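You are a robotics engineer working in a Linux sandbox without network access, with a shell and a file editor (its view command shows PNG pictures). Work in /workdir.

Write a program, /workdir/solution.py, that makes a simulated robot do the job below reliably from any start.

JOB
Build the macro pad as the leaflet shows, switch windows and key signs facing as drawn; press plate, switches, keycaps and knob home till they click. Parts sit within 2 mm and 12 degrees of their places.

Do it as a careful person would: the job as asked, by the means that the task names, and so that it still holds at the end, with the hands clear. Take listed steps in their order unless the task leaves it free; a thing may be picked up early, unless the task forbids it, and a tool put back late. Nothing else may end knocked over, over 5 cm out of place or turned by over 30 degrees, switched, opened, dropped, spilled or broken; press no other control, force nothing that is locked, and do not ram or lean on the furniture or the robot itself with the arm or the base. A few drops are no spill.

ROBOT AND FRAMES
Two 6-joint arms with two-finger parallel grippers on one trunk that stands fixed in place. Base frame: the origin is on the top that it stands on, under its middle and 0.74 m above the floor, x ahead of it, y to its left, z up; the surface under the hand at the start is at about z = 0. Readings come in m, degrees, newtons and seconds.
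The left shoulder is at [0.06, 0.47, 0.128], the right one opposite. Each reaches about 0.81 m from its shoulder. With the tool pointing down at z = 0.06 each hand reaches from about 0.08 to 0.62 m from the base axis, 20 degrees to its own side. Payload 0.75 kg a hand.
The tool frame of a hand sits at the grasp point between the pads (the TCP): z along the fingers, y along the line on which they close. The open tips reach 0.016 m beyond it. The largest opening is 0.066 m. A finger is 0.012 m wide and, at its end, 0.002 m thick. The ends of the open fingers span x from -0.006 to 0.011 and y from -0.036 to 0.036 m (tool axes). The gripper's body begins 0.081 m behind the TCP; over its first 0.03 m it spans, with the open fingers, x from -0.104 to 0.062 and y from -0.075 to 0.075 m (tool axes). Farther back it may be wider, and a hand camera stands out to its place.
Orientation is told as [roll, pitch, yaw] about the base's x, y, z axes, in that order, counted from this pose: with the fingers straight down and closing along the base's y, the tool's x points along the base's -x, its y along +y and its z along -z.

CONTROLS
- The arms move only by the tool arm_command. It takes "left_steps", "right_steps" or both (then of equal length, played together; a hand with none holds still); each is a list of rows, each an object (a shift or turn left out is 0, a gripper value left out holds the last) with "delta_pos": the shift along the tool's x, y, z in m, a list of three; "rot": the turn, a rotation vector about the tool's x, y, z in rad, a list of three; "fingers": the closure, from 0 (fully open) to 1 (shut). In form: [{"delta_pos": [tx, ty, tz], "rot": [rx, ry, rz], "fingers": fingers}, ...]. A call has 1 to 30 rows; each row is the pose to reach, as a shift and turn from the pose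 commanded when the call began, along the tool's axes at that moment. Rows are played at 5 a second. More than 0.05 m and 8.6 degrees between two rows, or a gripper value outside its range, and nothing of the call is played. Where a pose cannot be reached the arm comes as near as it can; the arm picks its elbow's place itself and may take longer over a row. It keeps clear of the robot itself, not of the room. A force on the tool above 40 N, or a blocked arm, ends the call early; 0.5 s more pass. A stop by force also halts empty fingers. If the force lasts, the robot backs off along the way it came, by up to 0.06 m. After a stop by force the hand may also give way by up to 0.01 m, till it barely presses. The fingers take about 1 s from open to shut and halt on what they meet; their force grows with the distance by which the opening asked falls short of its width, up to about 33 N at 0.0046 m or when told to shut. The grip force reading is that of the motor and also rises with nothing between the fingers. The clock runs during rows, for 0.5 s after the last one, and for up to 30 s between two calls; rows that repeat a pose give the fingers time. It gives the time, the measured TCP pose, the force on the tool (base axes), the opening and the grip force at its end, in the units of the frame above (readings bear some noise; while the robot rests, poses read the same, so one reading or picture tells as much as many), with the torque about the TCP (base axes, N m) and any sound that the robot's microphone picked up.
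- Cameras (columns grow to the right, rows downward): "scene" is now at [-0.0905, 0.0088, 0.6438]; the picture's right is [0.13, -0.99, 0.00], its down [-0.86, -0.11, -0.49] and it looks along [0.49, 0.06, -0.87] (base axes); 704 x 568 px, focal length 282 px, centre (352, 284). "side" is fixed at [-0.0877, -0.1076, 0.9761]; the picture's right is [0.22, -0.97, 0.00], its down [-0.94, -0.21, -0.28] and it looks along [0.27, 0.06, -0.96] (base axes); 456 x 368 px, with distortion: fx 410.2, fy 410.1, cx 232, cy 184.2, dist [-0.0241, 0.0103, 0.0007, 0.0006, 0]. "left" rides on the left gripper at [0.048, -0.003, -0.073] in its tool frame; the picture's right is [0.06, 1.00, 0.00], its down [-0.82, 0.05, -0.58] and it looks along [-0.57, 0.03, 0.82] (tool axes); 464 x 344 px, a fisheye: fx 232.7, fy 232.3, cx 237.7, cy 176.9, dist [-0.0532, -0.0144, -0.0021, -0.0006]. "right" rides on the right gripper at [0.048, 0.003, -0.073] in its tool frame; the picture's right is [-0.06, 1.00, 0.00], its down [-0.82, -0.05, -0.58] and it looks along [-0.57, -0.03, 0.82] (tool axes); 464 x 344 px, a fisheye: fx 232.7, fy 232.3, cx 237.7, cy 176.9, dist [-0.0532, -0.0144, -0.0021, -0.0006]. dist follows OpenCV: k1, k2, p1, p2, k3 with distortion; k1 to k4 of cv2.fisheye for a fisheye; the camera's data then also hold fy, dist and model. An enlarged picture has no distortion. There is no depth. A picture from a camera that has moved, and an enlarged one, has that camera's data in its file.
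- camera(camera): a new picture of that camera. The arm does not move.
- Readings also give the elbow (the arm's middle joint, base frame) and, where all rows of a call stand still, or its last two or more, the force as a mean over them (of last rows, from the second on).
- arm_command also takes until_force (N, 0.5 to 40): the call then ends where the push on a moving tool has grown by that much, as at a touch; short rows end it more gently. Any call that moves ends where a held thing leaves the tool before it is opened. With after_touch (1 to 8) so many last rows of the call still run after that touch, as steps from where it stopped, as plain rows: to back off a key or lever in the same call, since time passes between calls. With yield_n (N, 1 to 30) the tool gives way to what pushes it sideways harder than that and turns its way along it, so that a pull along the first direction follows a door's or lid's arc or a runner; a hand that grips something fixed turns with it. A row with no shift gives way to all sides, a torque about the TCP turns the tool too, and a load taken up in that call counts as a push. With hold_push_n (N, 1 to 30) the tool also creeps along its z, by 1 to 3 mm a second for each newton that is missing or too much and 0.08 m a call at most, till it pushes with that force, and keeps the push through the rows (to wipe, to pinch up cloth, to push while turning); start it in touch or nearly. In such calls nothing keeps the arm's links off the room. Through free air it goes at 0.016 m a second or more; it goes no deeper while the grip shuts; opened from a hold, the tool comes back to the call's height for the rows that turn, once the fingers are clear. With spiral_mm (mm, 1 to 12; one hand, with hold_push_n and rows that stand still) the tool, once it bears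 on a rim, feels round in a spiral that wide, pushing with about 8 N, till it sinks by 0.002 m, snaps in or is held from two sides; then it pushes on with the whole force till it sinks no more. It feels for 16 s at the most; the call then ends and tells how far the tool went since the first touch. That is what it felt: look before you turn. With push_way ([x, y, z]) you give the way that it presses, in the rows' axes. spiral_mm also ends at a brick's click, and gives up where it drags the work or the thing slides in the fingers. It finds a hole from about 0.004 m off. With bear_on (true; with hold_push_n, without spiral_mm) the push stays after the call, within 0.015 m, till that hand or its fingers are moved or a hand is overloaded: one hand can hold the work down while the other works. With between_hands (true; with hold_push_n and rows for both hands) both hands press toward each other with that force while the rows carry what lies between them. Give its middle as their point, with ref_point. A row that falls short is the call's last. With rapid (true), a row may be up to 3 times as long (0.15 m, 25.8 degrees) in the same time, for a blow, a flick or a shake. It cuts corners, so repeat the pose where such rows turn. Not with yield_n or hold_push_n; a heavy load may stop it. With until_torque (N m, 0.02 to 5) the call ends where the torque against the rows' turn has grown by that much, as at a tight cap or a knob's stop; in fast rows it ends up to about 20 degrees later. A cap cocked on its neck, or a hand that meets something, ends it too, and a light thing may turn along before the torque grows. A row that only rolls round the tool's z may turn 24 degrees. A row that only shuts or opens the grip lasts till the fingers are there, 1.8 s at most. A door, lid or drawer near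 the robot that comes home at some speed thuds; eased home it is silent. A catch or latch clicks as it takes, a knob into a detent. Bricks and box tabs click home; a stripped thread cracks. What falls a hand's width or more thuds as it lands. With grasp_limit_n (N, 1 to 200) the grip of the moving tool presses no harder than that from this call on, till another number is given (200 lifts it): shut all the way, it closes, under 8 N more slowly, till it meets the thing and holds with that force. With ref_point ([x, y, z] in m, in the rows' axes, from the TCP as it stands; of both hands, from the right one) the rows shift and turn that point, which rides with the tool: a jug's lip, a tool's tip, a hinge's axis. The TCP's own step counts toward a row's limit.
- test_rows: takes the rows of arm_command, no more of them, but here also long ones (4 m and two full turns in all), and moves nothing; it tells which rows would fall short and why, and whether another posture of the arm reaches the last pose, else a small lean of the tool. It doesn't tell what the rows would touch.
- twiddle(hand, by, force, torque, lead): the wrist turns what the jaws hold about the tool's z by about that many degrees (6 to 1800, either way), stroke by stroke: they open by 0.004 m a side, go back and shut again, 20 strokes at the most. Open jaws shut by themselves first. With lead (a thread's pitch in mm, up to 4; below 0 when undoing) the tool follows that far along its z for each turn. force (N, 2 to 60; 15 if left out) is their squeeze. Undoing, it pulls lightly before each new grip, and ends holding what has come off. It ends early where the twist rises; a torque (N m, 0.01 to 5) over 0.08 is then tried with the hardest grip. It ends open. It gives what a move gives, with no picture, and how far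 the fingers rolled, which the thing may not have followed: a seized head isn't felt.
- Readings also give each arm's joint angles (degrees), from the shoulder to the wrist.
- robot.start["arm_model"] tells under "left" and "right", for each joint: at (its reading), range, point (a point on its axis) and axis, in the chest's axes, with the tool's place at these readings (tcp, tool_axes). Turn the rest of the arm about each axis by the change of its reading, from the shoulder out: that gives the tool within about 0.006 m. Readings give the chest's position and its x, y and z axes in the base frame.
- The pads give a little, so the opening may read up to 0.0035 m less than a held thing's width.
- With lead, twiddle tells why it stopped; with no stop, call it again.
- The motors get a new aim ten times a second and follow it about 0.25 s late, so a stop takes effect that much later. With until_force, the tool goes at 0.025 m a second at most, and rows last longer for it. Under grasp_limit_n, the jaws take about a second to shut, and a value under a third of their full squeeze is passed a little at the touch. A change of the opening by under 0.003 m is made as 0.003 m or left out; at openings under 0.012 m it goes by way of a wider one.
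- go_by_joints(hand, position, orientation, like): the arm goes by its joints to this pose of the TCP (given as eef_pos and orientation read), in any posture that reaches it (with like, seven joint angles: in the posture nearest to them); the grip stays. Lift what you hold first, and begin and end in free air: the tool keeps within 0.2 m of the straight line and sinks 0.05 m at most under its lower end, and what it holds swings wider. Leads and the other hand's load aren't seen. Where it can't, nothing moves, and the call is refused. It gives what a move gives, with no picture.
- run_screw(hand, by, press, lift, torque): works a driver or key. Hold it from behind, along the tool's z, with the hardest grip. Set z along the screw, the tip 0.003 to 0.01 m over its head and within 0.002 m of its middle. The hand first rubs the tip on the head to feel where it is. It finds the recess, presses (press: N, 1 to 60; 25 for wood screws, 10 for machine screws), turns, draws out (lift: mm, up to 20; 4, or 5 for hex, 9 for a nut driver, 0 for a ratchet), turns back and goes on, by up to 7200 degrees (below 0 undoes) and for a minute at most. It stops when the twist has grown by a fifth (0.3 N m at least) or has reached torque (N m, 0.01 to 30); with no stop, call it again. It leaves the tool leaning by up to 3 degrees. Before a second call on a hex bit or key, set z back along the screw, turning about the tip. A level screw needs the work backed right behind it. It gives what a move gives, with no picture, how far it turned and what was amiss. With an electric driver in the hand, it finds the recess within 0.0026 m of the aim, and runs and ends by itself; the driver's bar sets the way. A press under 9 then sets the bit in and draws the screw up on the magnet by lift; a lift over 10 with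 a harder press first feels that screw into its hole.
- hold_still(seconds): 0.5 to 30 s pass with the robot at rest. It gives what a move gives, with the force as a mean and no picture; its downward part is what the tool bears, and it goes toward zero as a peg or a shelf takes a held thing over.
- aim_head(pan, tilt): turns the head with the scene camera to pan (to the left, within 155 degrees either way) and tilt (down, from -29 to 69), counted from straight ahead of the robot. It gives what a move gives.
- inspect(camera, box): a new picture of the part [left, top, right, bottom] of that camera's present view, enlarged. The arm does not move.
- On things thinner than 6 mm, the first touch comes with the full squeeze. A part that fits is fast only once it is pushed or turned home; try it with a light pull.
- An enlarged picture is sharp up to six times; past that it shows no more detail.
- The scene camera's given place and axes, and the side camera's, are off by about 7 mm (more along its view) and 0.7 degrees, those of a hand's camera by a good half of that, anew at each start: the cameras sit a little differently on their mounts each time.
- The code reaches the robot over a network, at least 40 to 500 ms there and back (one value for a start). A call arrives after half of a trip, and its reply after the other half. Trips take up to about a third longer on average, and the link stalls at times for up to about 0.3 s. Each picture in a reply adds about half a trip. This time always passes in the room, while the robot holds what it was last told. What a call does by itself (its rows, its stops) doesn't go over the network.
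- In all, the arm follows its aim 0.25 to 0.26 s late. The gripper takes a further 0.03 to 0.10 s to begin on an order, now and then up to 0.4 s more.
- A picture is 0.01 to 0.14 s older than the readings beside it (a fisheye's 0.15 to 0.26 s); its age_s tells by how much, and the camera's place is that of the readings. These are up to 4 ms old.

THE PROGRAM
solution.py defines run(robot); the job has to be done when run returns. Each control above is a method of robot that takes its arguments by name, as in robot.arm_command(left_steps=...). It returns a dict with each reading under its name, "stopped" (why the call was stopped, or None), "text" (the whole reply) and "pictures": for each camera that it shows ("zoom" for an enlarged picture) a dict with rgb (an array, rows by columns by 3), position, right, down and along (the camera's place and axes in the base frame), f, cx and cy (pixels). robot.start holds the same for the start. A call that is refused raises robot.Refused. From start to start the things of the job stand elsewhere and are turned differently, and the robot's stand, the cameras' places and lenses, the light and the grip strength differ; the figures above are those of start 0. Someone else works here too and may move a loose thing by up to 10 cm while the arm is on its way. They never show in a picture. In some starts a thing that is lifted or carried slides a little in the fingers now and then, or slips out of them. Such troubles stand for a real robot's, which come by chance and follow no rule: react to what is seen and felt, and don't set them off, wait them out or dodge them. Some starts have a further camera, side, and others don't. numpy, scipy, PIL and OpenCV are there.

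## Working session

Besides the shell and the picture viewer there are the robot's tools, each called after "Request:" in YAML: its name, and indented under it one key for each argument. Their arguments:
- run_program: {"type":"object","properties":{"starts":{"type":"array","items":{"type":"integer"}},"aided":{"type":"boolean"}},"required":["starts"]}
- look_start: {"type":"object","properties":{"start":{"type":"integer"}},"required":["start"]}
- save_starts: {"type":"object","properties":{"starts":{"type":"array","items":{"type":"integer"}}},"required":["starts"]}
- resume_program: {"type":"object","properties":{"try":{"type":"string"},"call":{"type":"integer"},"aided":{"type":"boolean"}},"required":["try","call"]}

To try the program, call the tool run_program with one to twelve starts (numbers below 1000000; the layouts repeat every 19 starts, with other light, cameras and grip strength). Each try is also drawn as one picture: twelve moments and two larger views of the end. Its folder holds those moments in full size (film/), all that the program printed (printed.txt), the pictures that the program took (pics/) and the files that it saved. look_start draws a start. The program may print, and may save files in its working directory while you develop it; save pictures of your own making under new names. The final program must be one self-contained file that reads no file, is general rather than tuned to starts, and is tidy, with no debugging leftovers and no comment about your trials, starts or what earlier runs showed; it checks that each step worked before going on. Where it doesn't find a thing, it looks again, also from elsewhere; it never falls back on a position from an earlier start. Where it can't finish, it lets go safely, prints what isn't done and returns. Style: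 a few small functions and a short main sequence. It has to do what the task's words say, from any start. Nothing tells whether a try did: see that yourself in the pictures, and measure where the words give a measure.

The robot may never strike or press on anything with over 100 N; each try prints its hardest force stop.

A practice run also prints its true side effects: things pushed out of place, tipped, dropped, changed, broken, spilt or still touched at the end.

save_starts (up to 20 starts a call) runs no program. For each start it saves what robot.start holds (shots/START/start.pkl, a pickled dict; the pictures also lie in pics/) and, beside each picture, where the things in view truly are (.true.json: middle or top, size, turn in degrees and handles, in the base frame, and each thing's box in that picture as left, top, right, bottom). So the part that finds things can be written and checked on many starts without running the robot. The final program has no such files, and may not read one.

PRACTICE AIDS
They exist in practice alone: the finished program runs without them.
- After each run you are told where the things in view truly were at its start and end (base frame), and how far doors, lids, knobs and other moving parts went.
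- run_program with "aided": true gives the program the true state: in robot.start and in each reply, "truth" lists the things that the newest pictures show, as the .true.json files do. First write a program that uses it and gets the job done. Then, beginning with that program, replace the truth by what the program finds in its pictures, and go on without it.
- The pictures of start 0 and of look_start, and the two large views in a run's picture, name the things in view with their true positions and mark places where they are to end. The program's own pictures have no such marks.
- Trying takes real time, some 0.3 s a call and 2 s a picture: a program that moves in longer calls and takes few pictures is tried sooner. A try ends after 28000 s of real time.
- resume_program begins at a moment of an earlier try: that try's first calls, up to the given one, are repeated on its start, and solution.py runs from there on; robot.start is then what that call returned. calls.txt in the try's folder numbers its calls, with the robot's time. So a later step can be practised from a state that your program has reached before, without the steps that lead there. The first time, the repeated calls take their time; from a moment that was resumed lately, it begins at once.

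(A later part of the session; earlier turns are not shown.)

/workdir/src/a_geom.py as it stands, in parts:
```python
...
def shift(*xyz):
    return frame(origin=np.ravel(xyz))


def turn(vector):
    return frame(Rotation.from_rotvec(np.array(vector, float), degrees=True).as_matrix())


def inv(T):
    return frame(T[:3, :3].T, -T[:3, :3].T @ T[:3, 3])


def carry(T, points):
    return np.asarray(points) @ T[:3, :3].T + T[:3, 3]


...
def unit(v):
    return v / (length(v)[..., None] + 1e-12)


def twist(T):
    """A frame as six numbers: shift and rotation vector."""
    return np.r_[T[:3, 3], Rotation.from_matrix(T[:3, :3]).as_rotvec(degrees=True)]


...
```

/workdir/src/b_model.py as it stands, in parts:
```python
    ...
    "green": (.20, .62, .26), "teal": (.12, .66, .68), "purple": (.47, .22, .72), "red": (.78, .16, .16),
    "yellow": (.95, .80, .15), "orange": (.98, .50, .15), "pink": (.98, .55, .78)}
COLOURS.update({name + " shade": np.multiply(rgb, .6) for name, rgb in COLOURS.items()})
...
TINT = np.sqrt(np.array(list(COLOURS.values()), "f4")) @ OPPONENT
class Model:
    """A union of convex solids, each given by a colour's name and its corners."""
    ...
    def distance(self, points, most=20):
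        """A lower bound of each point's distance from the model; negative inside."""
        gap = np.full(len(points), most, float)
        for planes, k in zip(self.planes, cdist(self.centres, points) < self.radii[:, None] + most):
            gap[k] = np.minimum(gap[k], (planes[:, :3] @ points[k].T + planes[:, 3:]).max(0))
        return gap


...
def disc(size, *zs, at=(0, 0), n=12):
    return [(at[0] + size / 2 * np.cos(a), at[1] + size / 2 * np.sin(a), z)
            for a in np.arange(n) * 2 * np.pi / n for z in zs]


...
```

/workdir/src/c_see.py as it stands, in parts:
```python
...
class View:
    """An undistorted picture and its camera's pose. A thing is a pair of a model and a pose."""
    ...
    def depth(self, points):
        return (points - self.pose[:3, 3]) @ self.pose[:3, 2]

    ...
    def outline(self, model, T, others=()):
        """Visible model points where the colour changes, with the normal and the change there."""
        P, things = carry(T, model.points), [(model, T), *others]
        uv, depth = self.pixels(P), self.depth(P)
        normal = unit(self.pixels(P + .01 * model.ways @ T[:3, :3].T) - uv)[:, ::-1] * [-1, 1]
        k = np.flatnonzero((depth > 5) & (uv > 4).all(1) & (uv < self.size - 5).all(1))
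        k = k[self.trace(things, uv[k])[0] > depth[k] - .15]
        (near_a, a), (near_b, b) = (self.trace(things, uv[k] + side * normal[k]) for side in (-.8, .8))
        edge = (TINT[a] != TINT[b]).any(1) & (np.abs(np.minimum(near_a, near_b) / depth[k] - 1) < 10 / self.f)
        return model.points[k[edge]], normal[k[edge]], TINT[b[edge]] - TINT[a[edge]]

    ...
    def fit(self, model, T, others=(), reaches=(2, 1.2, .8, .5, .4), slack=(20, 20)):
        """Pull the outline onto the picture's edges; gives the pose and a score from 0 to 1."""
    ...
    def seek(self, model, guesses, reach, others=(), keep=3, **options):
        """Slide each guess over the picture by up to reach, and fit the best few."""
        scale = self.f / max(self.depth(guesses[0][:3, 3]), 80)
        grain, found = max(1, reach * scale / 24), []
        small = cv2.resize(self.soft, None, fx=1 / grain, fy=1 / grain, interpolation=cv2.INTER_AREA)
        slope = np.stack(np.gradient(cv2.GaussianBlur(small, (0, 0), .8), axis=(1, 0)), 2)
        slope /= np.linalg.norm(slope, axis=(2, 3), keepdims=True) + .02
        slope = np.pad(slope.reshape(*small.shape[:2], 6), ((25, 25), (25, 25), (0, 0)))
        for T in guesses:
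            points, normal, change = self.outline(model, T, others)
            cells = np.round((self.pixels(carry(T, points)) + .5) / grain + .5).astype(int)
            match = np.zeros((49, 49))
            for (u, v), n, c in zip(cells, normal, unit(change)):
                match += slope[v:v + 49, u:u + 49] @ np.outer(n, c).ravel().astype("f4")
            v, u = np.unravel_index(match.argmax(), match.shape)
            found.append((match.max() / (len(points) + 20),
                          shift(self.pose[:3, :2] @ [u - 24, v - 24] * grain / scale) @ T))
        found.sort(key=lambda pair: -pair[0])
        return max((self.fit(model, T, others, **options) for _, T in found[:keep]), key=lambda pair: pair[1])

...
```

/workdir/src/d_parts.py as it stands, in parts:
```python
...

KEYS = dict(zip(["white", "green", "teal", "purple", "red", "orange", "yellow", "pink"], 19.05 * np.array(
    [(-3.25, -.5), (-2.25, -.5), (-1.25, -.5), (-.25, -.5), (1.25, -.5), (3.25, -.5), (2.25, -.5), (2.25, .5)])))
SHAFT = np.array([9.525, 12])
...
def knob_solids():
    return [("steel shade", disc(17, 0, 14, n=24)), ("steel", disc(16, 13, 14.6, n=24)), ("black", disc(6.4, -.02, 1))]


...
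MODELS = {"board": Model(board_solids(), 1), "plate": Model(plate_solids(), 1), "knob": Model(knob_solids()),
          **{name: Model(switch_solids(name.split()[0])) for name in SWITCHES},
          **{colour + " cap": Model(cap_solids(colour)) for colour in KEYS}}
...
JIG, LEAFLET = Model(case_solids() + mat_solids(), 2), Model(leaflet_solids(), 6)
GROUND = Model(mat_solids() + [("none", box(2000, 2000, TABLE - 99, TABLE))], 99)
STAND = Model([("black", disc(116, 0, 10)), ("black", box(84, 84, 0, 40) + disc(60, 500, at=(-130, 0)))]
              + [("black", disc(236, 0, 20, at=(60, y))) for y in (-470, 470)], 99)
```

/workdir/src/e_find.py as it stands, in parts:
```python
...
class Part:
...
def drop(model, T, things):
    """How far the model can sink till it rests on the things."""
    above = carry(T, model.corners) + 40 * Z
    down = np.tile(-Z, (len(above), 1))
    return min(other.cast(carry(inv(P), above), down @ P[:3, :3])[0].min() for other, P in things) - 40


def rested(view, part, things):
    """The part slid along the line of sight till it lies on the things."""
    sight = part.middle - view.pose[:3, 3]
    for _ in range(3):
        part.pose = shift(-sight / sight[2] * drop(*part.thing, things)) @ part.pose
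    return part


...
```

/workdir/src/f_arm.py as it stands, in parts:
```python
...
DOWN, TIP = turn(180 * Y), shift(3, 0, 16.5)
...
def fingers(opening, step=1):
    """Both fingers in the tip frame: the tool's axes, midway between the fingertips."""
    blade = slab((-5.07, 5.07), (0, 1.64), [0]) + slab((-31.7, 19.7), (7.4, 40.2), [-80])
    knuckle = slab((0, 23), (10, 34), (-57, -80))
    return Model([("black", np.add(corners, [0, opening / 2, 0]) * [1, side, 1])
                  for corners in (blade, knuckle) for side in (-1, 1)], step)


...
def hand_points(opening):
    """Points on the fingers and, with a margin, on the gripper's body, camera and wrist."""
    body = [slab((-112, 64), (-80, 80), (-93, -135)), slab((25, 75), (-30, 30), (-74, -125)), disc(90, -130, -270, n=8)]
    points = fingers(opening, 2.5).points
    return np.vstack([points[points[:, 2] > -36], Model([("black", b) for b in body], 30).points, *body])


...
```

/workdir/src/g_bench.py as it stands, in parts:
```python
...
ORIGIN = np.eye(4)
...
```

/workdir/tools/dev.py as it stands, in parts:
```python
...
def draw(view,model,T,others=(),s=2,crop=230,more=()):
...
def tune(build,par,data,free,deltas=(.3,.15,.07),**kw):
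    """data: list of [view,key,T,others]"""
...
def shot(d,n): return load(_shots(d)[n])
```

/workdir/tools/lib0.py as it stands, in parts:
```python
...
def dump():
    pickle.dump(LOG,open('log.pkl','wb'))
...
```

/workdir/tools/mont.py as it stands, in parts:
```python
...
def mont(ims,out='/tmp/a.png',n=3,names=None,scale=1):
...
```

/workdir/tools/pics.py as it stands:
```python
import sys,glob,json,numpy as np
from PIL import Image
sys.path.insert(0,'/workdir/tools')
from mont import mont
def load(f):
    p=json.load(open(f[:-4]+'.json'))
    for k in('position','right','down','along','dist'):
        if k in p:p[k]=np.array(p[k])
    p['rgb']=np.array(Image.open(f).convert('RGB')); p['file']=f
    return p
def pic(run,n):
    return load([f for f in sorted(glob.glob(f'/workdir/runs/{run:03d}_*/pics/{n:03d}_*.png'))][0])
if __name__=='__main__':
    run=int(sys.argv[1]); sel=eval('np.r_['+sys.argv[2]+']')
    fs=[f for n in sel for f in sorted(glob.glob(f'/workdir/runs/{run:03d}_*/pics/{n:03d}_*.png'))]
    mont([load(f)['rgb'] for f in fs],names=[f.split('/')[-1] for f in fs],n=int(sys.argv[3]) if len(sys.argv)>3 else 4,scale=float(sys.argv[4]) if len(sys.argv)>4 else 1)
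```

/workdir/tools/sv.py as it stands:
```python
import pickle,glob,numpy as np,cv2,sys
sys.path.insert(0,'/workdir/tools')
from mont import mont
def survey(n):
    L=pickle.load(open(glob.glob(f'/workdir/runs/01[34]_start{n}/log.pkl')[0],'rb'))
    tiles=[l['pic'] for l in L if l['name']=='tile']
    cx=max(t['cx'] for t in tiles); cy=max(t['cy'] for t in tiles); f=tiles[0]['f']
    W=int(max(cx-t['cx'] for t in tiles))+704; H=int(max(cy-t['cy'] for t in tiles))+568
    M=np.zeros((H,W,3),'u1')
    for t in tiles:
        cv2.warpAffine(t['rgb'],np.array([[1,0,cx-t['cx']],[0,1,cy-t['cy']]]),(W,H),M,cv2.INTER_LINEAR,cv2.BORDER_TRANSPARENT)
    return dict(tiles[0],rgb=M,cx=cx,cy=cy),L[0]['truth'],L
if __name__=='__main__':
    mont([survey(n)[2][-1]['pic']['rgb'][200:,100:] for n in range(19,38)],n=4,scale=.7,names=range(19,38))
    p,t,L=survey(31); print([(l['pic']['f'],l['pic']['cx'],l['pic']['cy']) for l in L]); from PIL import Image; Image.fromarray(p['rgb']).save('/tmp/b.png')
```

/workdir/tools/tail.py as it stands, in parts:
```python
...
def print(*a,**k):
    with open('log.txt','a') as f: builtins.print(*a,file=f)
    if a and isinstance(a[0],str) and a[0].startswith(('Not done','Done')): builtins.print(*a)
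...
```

View /workdir/runs/024_start44/film.png

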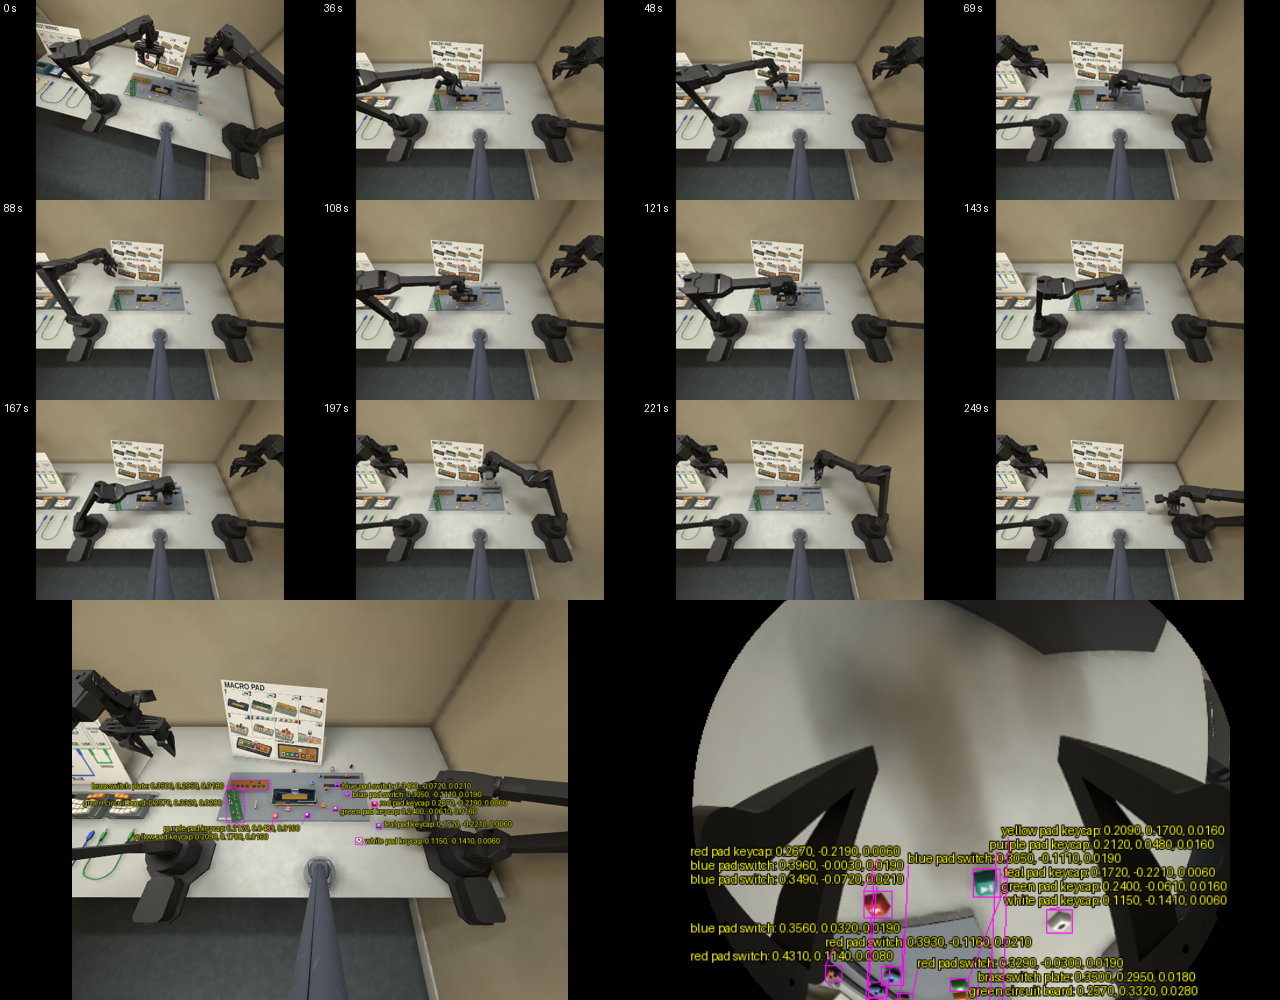

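```bash
cd /workdir; python3 - <<'E'
exec(open('tools/dev.py').read())
N=pickle.load(open('runs/024_start44/notes.pkl','rb')); S=pickle.load(open('runs/024_start44/state0036.pkl','rb'))
fixed=list(zip((GROUND,LEAFLET,STAND),S['_fixed'])); print(twist(fixed[1][1]))
for n,x in N.items():
    if 'target' in x: print(n,x['hand'],x['target'][0],x['tip'][:3,3]-x['target'][1],twist(x['tip']@DOWN)[3:], ['%.0f'%min(m.distance(carry(inv(P)@x['tip'],hand_points(66)),60)) for m,P in fixed])
E
sed -n 83,149p runs/024_start44/calls.txt | awk '{printf "%s:%s:%s ",$1,$2,substr($4,1,1)}'
```

```text
[-108.05  201.4   -30.08   -1.1    -0.76   -8.75]
40 left white cap [ 0.09  3.05 46.01] [   0.13    1.44 -179.96] ['53', '9', '60']
45 left white cap [-0.73 -0.07 39.25] [ -0.06  -0.09 -90.13] ['41', '60', '60']
49 left yellow cap [ 0.73 -0.12 39.87] [ 0.05  0.19 -0.17] ['40', '60', '60']
53 left pink cap [ 0.58  0.79 40.18] [-0.07 -0.21 90.27] ['45', '60', '60']
58 left red switch [ 1.36  0.   40.24] [ 0.02 -0.17 -0.  ] ['40', '30', '60']
63 left purple cap [ 0.25 -0.27 41.33] [   0.23   -0.32 -179.75] ['41', '60', '60']
68 left blue switch [ 1.62  0.06 40.85] [ -0.48   0.15 179.59] ['44', '60', '60']
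74 left blue switch [ 1.75 -1.62 36.43] [-0.3   0.2  89.63] ['40', '30', '60']
79 left orange cap [ 0.28  0.15 43.31] [  0.48  -0.29 -89.91] ['43', '60', '60']
83 left red switch [-0.18  0.73 36.71] [ 0.11  0.13 90.01] ['40', '60', '60']
89 right knob [-0.23 -0.56 34.32] [   0.62   -0.43 -179.94] ['27', '14', '60']
90 right knob [-0.23 -0.56 34.32] [   0.62   -0.43 -179.94] ['27', '14', '60']
95 left green cap [ 0.68 -0.76 39.01] [   0.19   -0.07 -179.94] ['45', '60', '60']
101 right knob [-1.57  0.66 42.31] [ -0.05   0.25 -89.94] ['44', '23', '60']
102 right knob [-1.57  0.66 42.31] [ -0.05   0.25 -89.94] ['44', '23', '60']
108 right knob [-0.69  1.07 41.46] [ 0.32  0.18 -0.1 ] ['43', '30', '60']
109 right knob [-0.69  1.07 41.46] [ 0.32  0.18 -0.1 ] ['43', '30', '60']
115 right knob [-1.97 -0.89 26.37] [ -0.16   0.16 -89.61] ['28', '17', '60']
116 right knob [-1.97 -0.89 26.37] [ -0.16   0.16 -89.61] ['28', '17', '60']
121 right blue switch [-0.69 -0.26 43.44] [ 0.2   0.01 90.02] ['53', '60', '60']
124 right blue switch [-0.02  0.38 42.28] [ -0.06   0.23 -89.69] ['45', '60', '60']
129 right red switch [-0.1   0.48 40.54] [ 0.03 -0.19  0.12] ['34', '52', '60']
135 right white cap [-0.19 -0.37 40.49] [ -0.13  -0.32 -90.05] ['48', '60', '14']
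140 right red cap [-0.16 -0.12 40.28] [-0.09  0.1  89.82] ['36', '60', '60']
144 right teal cap [-0.57 -0.78 40.04] [-0.21 -0.05  0.39] ['36', '60', '60']
83:148.9:i 84:150.2:g 85:152.6:g 86:154.7:g 87:156.3:g 88:157.5:g 89:157.9:i 90:158.4:i 91:159.8:g 92:162.2:g 93:165.3:g 94:166.4:g 95:166.8:i 96:168.1:g 97:171.2:g 98:173.8:g 99:175.3:g 100:176.4:g 101:176.7:i 102:177.2:i 103:178.6:g 104:180.1:g 105:184.5:g 106:186.0:g 107:187.2:g 108:187.5:i 109:188.0:i 110:189.3:g 111:190.8:g 112:195.3:g 113:196.8:g 114:198.0:g 115:198.3:i 116:198.8:i 117:200.2:g 118:201.7:g 119:205.0:g 120:206.1:g 121:206.4:i 122:209.9:g 123:211.0:g 124:211.3:i 125:212.6:g 126:217.0:g 127:218.5:g 128:219.7:g 129:220.0:i 130:221.3:g 131:222.9:g 132:227.0:g 133:228.2:g 134:229.3:g 135:229.7:i 136:231.0:g 137:232.2:g 138:235.2:g 139:236.4:g 140:236.7:i 141:238.1:g 142:240.4:g 143:241.7:g 144:242.0:i 145:243.4:g 146:246.5:g 147:248.4:g 
```

```bash
cd /workdir; cat >> tools/dev.py <<'E'
def looks(d):
    N=pickle.load(open(d+'/notes.pkl','rb')); S=pickle.load(open(sorted(glob.glob(d+'/state*.pkl'))[0],'rb'))
    fixed=list(zip((GROUND,LEAFLET,STAND),S['_fixed']))
    for n,x in N.items():
        x['n']=n; x['dir']=d; x['fixed']=fixed; x['S']=S
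        x['own']=[(fingers(round(x['opening'])),x['tip'])]+([(MODELS[x['held'][0]],x['tip']@x['held'][1])] if x['held'] else [])
    return list(N.values())
def viewof(x): return View(shot(x['dir'],x['n']),x['pose'])
E
python3 - <<'E'
exec(open('tools/dev.py').read())
ims=[];nm=[]
for d in sorted(glob.glob('runs/024_*')):
    K=[x for x in looks(d) if x.get('target',[0])[0]=='knob']
    for x in K[1::2][-3:]:
        ims.append(cv2.resize(shot(d,x['n'])['rgb'],(260,260),interpolation=cv2.INTER_AREA)); nm.append(f"{d[-2:]} {x['n']}")
mont(ims,n=6,names=nm)
E
```

```text
(no output)
```

View /tmp/a.png

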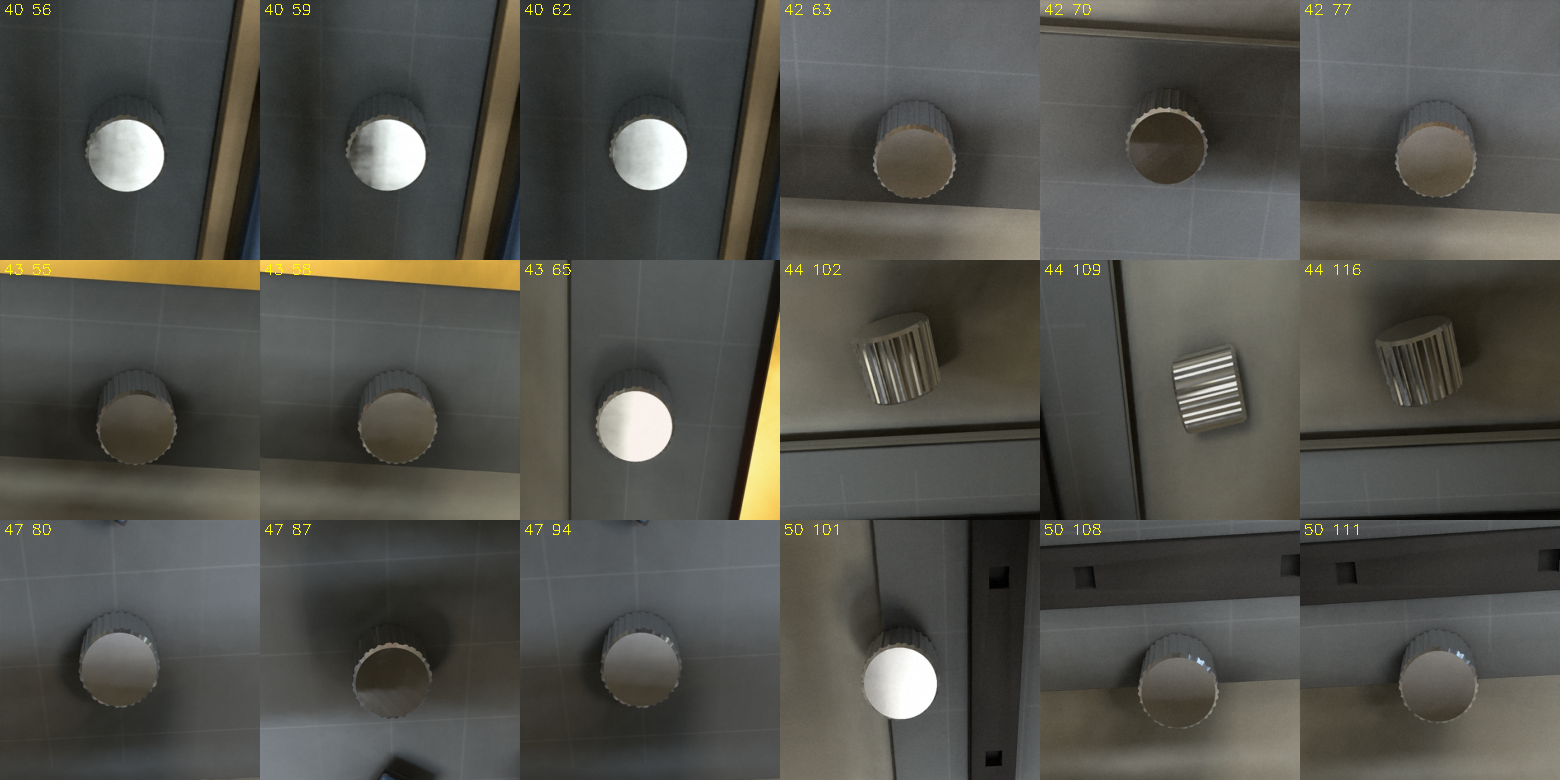

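```bash
cd /workdir; python3 - <<'E'
import re
def sub(f,a,b,n=1):
    s=open(f).read(); assert s.count(a)>=1,(f,a); open(f,'w').write(s.replace(a,b))
sub('src/b_model.py','''"yellow": (.95, .80, .15), "orange": (.98, .50, .15), "pink": (.98, .55, .78)}''','''"yellow": (.95, .80, .15), "orange": (.98, .50, .15), "pink": (.98, .55, .78), "mirror": [np.nan] * 3}''')
sub('src/c_see.py','''        edge = (TINT[a] != TINT[b]).any(1) & (np.abs(np.minimum(near_a, near_b) / depth[k] - 1) < 10 / self.f)
        return model.points[k[edge]], normal[k[edge]], TINT[b[edge]] - TINT[a[edge]]''','''        edge = (a != b) & (TINT[a] != TINT[b]).any(1) & (np.abs(np.minimum(near_a, near_b) / depth[k] - 1) < 10 / self.f)
        return model.points[k[edge]], normal[k[edge]], np.nan_to_num(TINT[b[edge]] - TINT[a[edge]])''')
sub('src/c_see.py','''            for (u, v), n, c in zip(cells, normal, unit(change)):
                match += slope[v:v + 49, u:u + 49] @ np.outer(n, c).ravel().astype("f4")''','''            for (u, v), n, c in zip(cells, normal, unit(change)):
                along = slope[v:v + 49, u:u + 49] @ np.outer(n, c if c.any() else X).ravel().astype("f4")
                match += along if c.any() else np.abs(along)''')
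sub('src/d_parts.py','''    return [("steel shade", disc(17, 0, 14, n=24)), ("steel", disc(16, 13, 14.6, n=24)), ("black", disc(6.4, -.02, 1))]''','''    return [("mirror shade", disc(17.4, 0, 13.6, n=24)), ("mirror", disc(16, 13, 14.6, n=24)), ("mirror", disc(6.4, -.02, 1))]''')
sub('src/d_parts.py','''KEYS = dict(zip(["white", "green", "teal", "purple", "red", "orange", "yellow", "pink"], 19.05 * np.array(
    [(-3.25, -.5), (-2.25, -.5), (-1.25, -.5), (-.25, -.5), (1.25, -.5), (3.25, -.5), (2.25, -.5), (2.25, .5)])))''','''KEYS = dict(zip(["white", "green", "teal", "purple", "red", "yellow", "orange", "pink"], 19.05 * np.array(
    [(-3.25, -.5), (-2.25, -.5), (-1.25, -.5), (-.25, -.5), (1.25, -.5), (2.25, -.5), (3.25, -.5), (2.25, .5)])))''')
E
cat > /tmp/k.py <<'E'
exec(open('tools/dev.py').read())
RESTS=[np.eye(4), turn(180 * X), *(turn(Z * a) @ turn(90 * X) for a in range(0, 360, 15))]
def knob_at(view,point,others,M):
    return view.seek(M,[shift(point)@r@shift(-M.middle) for r in RESTS],14,others,keep=5,slack=(8,.3))
ims=[];nm=[];D=[]
for d in sorted(glob.glob('runs/024_*')):
    K=[x for x in looks(d) if x.get('target',[0])[0]=='knob']
    for x in K[-6:]:
        v=viewof(x); t0=time.time(); p=x['target'][1].copy()
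        if d[-2:]=='44': p=np.array([147.5,150.5,-20.5])
        T,s=knob_at(v,p,x['own'],MODELS['knob'])
        print(d[-2:],x['n'],'%.2f'%s,twist(T),'drop %.1f'%drop(MODELS['knob'],T,[(GROUND,ORIGIN)]),'%.1fs'%(time.time()-t0))
        D.append((d,x['n'],T,s))
        ims.append(cv2.resize(draw(v,MODELS['knob'],T,x['own'],s=1,crop=int(v.f/v.depth(T[:3,3])*16)),(200,200),interpolation=cv2.INTER_AREA)); nm.append(f"{d[-2:]} {x['n']} {s:.2f}")
mont(ims,n=9,names=nm,scale=.9); pickle.dump(D,open('/tmp/knobs.pkl','wb'))
E
OMP_NUM_THREADS=1 python3 /tmp/k.py
```

```text
40 55 0.61 [-41.73  58.71 -13.84   0.01   0.01  -0.  ] drop 5.6 0.2s
40 56 0.61 [-41.48  58.76 -12.78   0.02  -0.01   0.  ] drop 6.7 0.2s
40 58 0.69 [-41.53  58.51 -14.64   0.04   0.01   0.01] drop 4.8 0.2s
40 59 0.59 [-41.34  58.51 -13.93   0.03  -0.01   0.  ] drop 5.5 0.2s
40 61 0.64 [-41.5   58.42 -14.03   0.03   0.01  -0.  ] drop 5.5 0.2s
40 62 0.62 [-41.79  58.12 -14.63  -0.    -0.     0.  ] drop 4.9 0.2s
42 62 0.76 [ 10.74 110.15 -16.71   0.01   0.    -0.  ] drop 2.8 0.2s
42 63 0.70 [ 11.04 110.41 -14.44   0.     0.03  -0.  ] drop 5.0 0.2s
42 69 0.74 [ 11.29 111.79 -16.7   -0.    -0.03  -0.01] drop 2.8 0.2s
42 70 0.62 [ 11.09 112.67 -14.74   0.02  -0.02  -0.  ] drop 4.7 0.2s
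42 76 0.70 [  10.81  110.85   -2.   -179.99   -0.     -0.01] drop 2.9 0.2s
42 77 0.66 [ 10.64 110.61 -15.11   0.01   0.03  -0.01] drop 4.4 0.2s
43 54 0.77 [-156.95  111.99   -1.35 -179.98    0.01    0.02] drop 3.5 0.2s
43 55 0.65 [-156.98  111.45  -13.89    0.01    0.05   -0.  ] drop 5.6 0.2s
43 57 0.75 [-156.71  112.39    1.01 -179.98   -0.      0.01] drop 5.9 0.2s
43 58 0.65 [-157.13  111.64  -14.15    0.02    0.01    0.  ] drop 5.3 0.2s
43 64 0.54 [-156.58  112.26  -16.42    0.01    0.02    0.  ] drop 3.1 0.2s
43 65 0.63 [-156.05  112.91  -13.05    0.06   -0.01    0.01] drop 6.4 0.2s
44 101 0.65 [164.74 150.44 -26.21  75.73 -58.11 -58.12] drop -5.4 0.2s
44 102 0.50 [153.79 154.73 -30.51  89.43  11.79  11.79] drop -9.7 0.2s
44 108 0.68 [164.97 155.5  -18.8   75.72 -58.12 -58.13] drop 2.0 0.2s
44 109 0.50 [167.14 155.35 -26.96  75.75 -58.12 -58.1 ] drop -6.2 0.2s
44 115 0.59 [ 157.77  144.8   -22.23   15.65 -119.3  -119.31] drop -1.4 0.2s
44 116 0.44 [151.54 147.18 -19.88  61.52  80.19  80.19] drop 0.9 0.2s
47 79 0.65 [ 81.92  88.99 -16.99   0.02   0.02  -0.  ] drop 2.5 0.2s
47 80 0.61 [ 81.96  89.32 -13.71   0.03  -0.02  -0.01] drop 5.8 0.2s
47 86 0.65 [ 80.63  91.34 -16.69   0.     0.01   0.  ] drop 2.8 0.2s
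47 87 0.41 [ 85.81  94.75 -12.73  87.75 -23.52 -23.53] drop -1.9 0.2s
47 93 0.58 [ 81.16  88.2  -14.6   -0.     0.    -0.  ] drop 4.9 0.2s
47 94 0.60 [ 81.79  89.44 -13.63   0.03  -0.02  -0.01] drop 5.9 0.2s
50 100 0.63 [152.24 127.07 -14.5    0.03   0.04   0.  ] drop 5.0 0.2s
50 101 0.52 [151.72 127.07 -16.24  -0.    -0.03   0.  ] drop 3.2 0.2s
50 107 0.68 [ 151.54  127.55   -2.96 -179.99    0.01    0.07] drop 1.9 0.2s
50 108 0.66 [151.38 127.57 -14.21   0.02  -0.     0.  ] drop 5.3 0.2s
50 110 0.67 [151.38 127.35 -16.13   0.03  -0.02  -0.  ] drop 3.3 0.2s
50 111 0.64 [151.24 127.   -15.49   0.03  -0.02  -0.01] drop 4.0 0.2s
```

View /tmp/a.png

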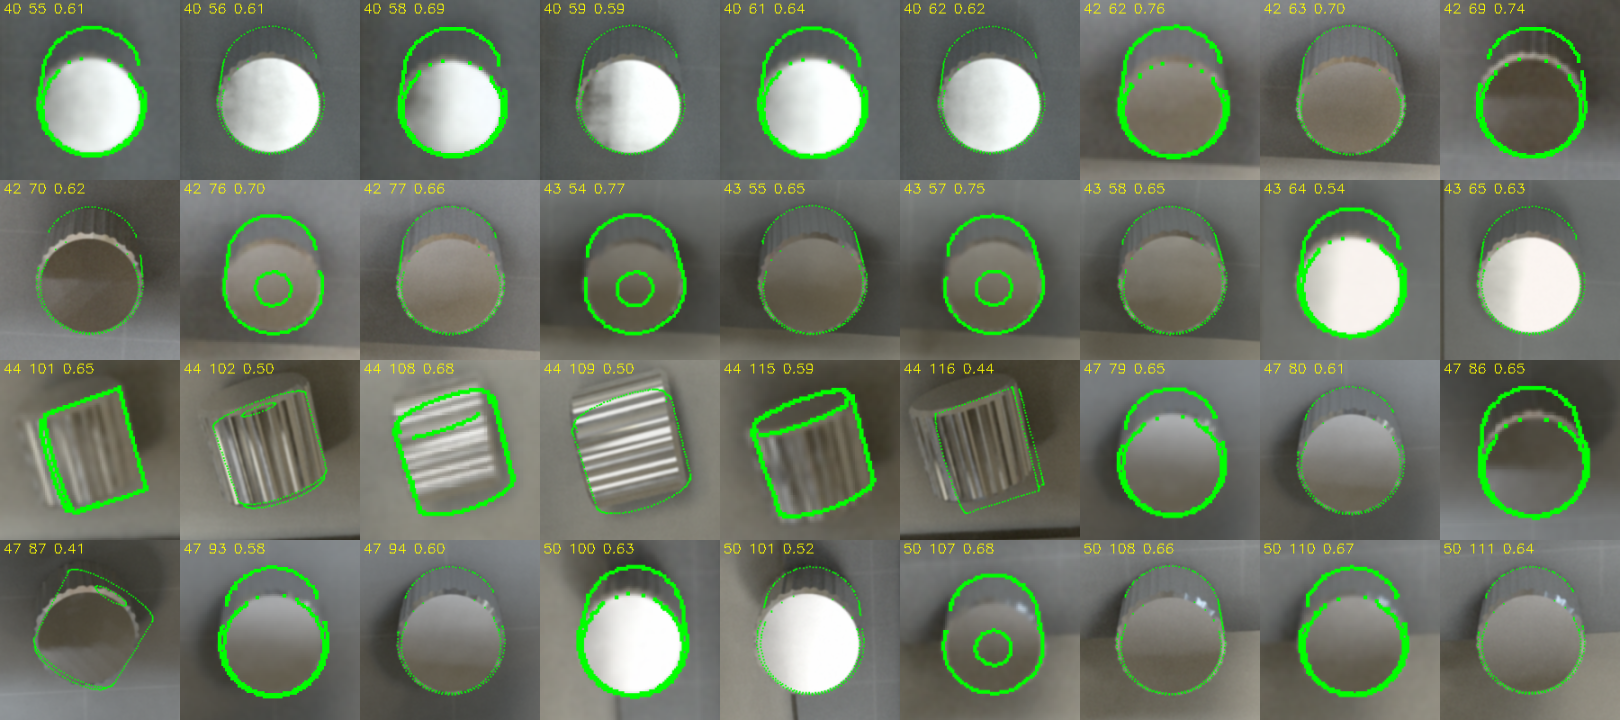

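```bash
cd /workdir; cat > /tmp/k2.py <<'E'
exec(open('tools/dev.py').read())
D=pickle.load(open('/tmp/knobs.pkl','rb')); L={d:{x['n']:x for x in looks(d)} for d in {d[0] for d in D}}
data=[]; E=[]
for d,n,T,s in D:
    if d[-2:]=='44' or T[2,2]<.9 or n%1: continue
    x=L[d][n]; v=viewof(x)
    if v.f<600 and v.f/v.depth(T[:3,3])<6: continue
    data.append([v,0,T,x['own']])
print(len(data))
def build(k,p): return Model([("mirror shade", disc(p['D'], 0, p['h'], n=24)), ("mirror", disc(p['d'], p['h']-.5, p['H'], n=24))])
for sc in (1.05,):
    par=dict(D=17.4*sc,d=16*sc,h=13.6*sc,H=14.6*sc)
    for x in data: x[2]=rested(x[0],Part('knob',x[2],1),[(GROUND,ORIGIN)]).pose; x[2]=x[0].fit(build(0,par),x[2],x[3],slack=(8,.1))[0]
    tune(build,par,data,['D','h','H'],deltas=(.4,.2,.1),slack=(8,.1))
    M=build(0,par); print(par,np.array([x[2][2,3] for x in data]))
mont([cv2.resize(draw(x[0],M,x[2],x[3],s=2,crop=int(2*x[0].f/x[0].depth(x[2][:3,3])*14)),(400,400),interpolation=cv2.INTER_AREA) for x in data[2::2][:4]],n=4)
E
OMP_NUM_THREADS=1 python3 /tmp/k2.py
```

```text
14
0.4 0.664 {'D': 18.27, 'h': 13.88, 'H': 15.33}
0.2 0.666 {'D': 18.27, 'h': 13.88, 'H': 15.33}
0.1 0.666 {'D': 18.27, 'h': 13.88, 'H': 15.33}
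{'D': 18.27, 'd': 16.8, 'h': 13.88, 'H': 15.33} [-19.34 -19.82 -21.15 -19.88 -20.91 -21.07 -19.34 -20.04 -19.64 -19.63 -19.51 -23.15 -19.79 -21.75]
```

View /tmp/a.png

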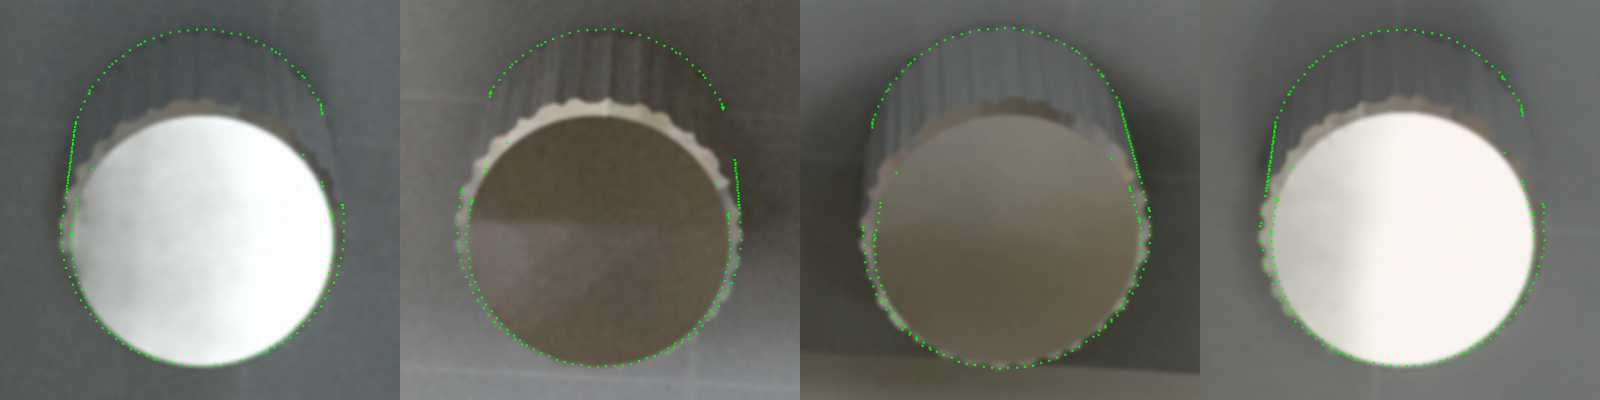

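```bash
cd /workdir; cat > tools/ed.py <<'E'
def sub(f,a,b):
    f='/workdir/src/'+f; s=open(f).read(); assert s.count(a)==1,(f,s.count(a),a); open(f,'w').write(s.replace(a,b))
def between(f,a,b,new):
    """replace from the start of a up to (not including) b; b None = to the end"""
    f='/workdir/src/'+f; s=open(f).read(); assert s.count(a)==1,(f,s.count(a),a); i=s.index(a); j=len(s) if b is None else s.index(b,i+len(a)); open(f,'w').write(s[:i]+new+s[j:])
E
python3 - <<'E'
import sys; sys.path.insert(0,'tools'); from ed import *
between('d_parts.py','def knob_solids','SWITCHES =','''def knob_solids():
    return [("mirror shade", disc(18.1, 0, 14.4, n=24) + disc(16.6, 15.1, n=24)), ("mirror", disc(16.6, 15, 15.12, n=24)),
            ("steel", disc(17, -.02, 1, n=24)), ("black", disc(6.4, -.04, 1))]


''')
E
cat > /tmp/k.py <<'E'
exec(open('tools/dev.py').read())
G=[(GROUND,ORIGIN)]
RESTS=[np.eye(4), turn(180 * X), *(turn(Z * a) @ turn(90 * X) for a in range(0, 360, 15))]
def knob_at(view,point,others,M):
    found=[]
    g=[rested(view,Part('knob',shift(point)@r@shift(-M.middle),0),G).pose for r in RESTS]
    for gs in (g[:1],g[1:2],g[2:]):
        T,s=view.seek(M,gs,14,others,keep=3,reaches=(1.5,),slack=(3,.3))
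        T=rested(view,Part('knob',T,0),G).pose
        found.append(view.seek(M,[T],3,others,reaches=(1,.6,.4),slack=(1,.3)))
    return found
ims=[];nm=[];D=[]; rng=np.random.default_rng(0)
for d in sorted(glob.glob('runs/024_*')):
    A=looks(d); K=[x for x in A if x.get('target',[0])[0]=='knob']
    for x in K[-6:]:
        v=viewof(x); t0=time.time(); p=x['target'][1].copy()
        if d[-2:]=='44': p=np.array([157,150.5,-20.5])
        F=knob_at(v,p,x['own'],MODELS['knob']); T,s=max(F,key=lambda f:f[1])
        print(d[-2:],x['n'],np.array([f[1] for f in F]),carry(T,MODELS['knob'].middle),T[:3,2],'drop %.1f'%drop(MODELS['knob'],T,[(GROUND,ORIGIN)]),'%.1fs'%(time.time()-t0))
        ims.append(cv2.resize(draw(v,MODELS['knob'],T,x['own'],s=1,crop=int(v.f/v.depth(T[:3,3])*16)),(200,200),interpolation=cv2.INTER_AREA)); nm.append(f"{d[-2:]} {x['n']} {s:.2f}")
    O=[x for x in A if x.get('target',['knob'])[0]!='knob'][::3]
    print('  on parts',np.array([max(f[1] for f in knob_at(viewof(x),x['target'][1],x['own'],MODELS['knob'])) for x in O]))
    print('  beside  ',np.array([max(f[1] for f in knob_at(viewof(x),x['target'][1]+x['pose'][:3,0]*35,x['own'],MODELS['knob'])) for x in O]))
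mont(ims[12:24],n=6,names=nm[12:24],scale=1)
E
OMP_NUM_THREADS=1 python3 /tmp/k.py
```

```text
40 55 [0.71 0.53 0.4 ] [-43.25  58.62 -10.69] [ 0. -0.  1.] drop 1.2 0.4s
40 56 [0.8  0.58 0.36] [-43.35  58.65 -10.42] [ 0. -0.  1.] drop 1.5 0.3s
40 58 [0.74 0.56 0.46] [-43.02  58.38 -11.01] [ 0. -0.  1.] drop 0.9 0.4s
40 59 [0.79 0.56 0.46] [-43.16  58.36 -10.95] [0. 0. 1.] drop 1.0 0.3s
40 61 [0.72 0.55 0.44] [-42.95  58.31 -10.63] [ 0. -0.  1.] drop 1.3 0.3s
40 62 [0.83 0.36 0.48] [-43.55  58.   -12.  ] [-0. -0.  1.] drop -0.1 0.3s
  on parts [0.52 0.5  0.45 0.54 0.42]
  beside   [0.46 0.41 0.41 0.57 0.7 ]
42 62 [0.6  0.62 0.42] [ 10.6  111.44 -12.59] [-0.  0. -1.] drop -0.7 0.4s
42 63 [0.68 0.54 0.55] [ 10.95 112.08 -11.09] [ 0. -0.  1.] drop 0.8 0.3s
42 69 [0.8  0.54 0.48] [ 11.23 110.54 -12.66] [-0.  0.  1.] drop -0.7 0.4s
42 70 [0.83 0.38 0.47] [ 11.04 110.89 -12.1 ] [ 0. -0.  1.] drop -0.2 0.3s
42 76 [0.63 0.61 0.53] [ 10.96 111.9  -11.48] [ 0. -0.  1.] drop 0.4 0.3s
42 77 [0.67 0.53 0.52] [ 10.53 112.26 -12.21] [ 0.   -0.01  1.  ] drop -0.3 0.3s
  on parts [0.44 0.53 0.63 0.57 0.48 0.49]
  beside   [0.41 0.4  0.46 0.52 0.54 0.42]
43 54 [0.61 0.66 0.5 ] [-157.21  113.55  -11.89] [-0.  0. -1.] drop 0.0 0.4s
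43 55 [0.67 0.55 0.37] [-157.26  113.06  -10.76] [ 0.01 -0.01  1.  ] drop 1.1 0.3s
43 57 [0.53 0.62 0.44] [-157.13  114.44  -11.57] [-0.  0. -1.] drop 0.3 0.4s
43 58 [0.62 0.55 0.36] [-157.4   113.06  -10.81] [ 0.01 -0.02  1.  ] drop 1.0 0.3s
43 64 [0.67 0.43 0.35] [-157.18  112.4   -11.1 ] [-0. -0.  1.] drop 0.8 0.4s
43 65 [0.82 0.62 0.33] [-157.8   112.79  -10.55] [ 0. -0.  1.] drop 1.4 0.3s
  on parts [0.43 0.41 0.64 0.53 0.57 0.45]
  beside   [0.48 0.56 0.47 0.41 0.58 0.44]
44 101 [0.55 0.47 0.63] [157.51 148.91 -20.18] [-0.97 -0.26 -0.  ] drop 0.3 0.3s
44 102 [0.47 0.41 0.59] [155.64 150.95 -21.5 ] [-0.97 -0.25 -0.  ] drop -1.1 0.3s
44 108 [0.57 0.52 0.68] [155.05 151.72 -20.86] [-0.26  0.97  0.  ] drop -0.4 0.3s
44 109 [0.47 0.38 0.47] [160.4  141.75 -20.07] [ 0. -1.  0.] drop 0.3 0.3s
44 115 [0.55 0.5  0.51] [156.6  150.53 -22.58] [0. 0. 1.] drop -0.7 0.3s
44 116 [0.45 0.42 0.55] [157.1  148.26 -20.08] [-0.97 -0.26  0.  ] drop 0.4 0.3s
  on parts [0.34 0.56 0.47 0.59 0.59 0.55]
  beside   [0.14 0.47 0.4  0.4  0.53 0.47]
47 79 [0.64 0.53 0.48] [ 81.78  89.32 -11.35] [-0. -0.  1.] drop 0.6 0.4s
47 80 [0.74 0.61 0.4 ] [ 82.03  90.79 -11.08] [-0.   -0.01  1.  ] drop 0.8 0.3s
47 86 [0.69 0.5  0.46] [ 80.72  90.24 -12.35] [ 0. -0.  1.] drop -0.4 0.4s
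47 87 [0.68 0.5  0.32] [ 81.    90.22 -11.54] [-0.  0.  1.] drop 0.4 0.3s
47 93 [0.64 0.52 0.44] [ 81.21  89.48 -11.1 ] [ 0. -0.  1.] drop 0.8 0.4s
47 94 [0.74 0.6  0.36] [ 81.84  90.89 -11.02] [-0.   -0.01  1.  ] drop 0.8 0.3s
  on parts [0.48 0.44 0.43 0.56 0.48 0.72]
  beside   [0.37 0.39 0.4  0.44 0.51 0.44]
50 100 [0.75 0.53 0.42] [151.16 127.26 -10.66] [ 0. -0.  1.] drop 1.3 0.4s
50 101 [0.81 0.6  0.45] [151.21 127.37 -10.57] [0.01 0.   1.  ] drop 1.3 0.3s
50 107 [0.71 0.6  0.54] [151.35 128.66 -12.28] [-0. -0.  1.] drop -0.4 0.4s
50 108 [0.79 0.39 0.4 ] [151.43 128.73 -10.06] [-0.   -0.01  1.  ] drop 1.8 0.3s
50 110 [0.69 0.57 0.43] [151.36 128.38 -11.95] [ 0. -0.  1.] drop -0.0 0.4s
50 111 [0.83 0.7  0.43] [151.25 128.07 -11.51] [ 0.   -0.01  1.  ] drop 0.4 0.3s
  on parts [0.45 0.5  0.54 0.47 0.59]
  beside   [0.45 0.37 0.38 0.44 0.36]
```

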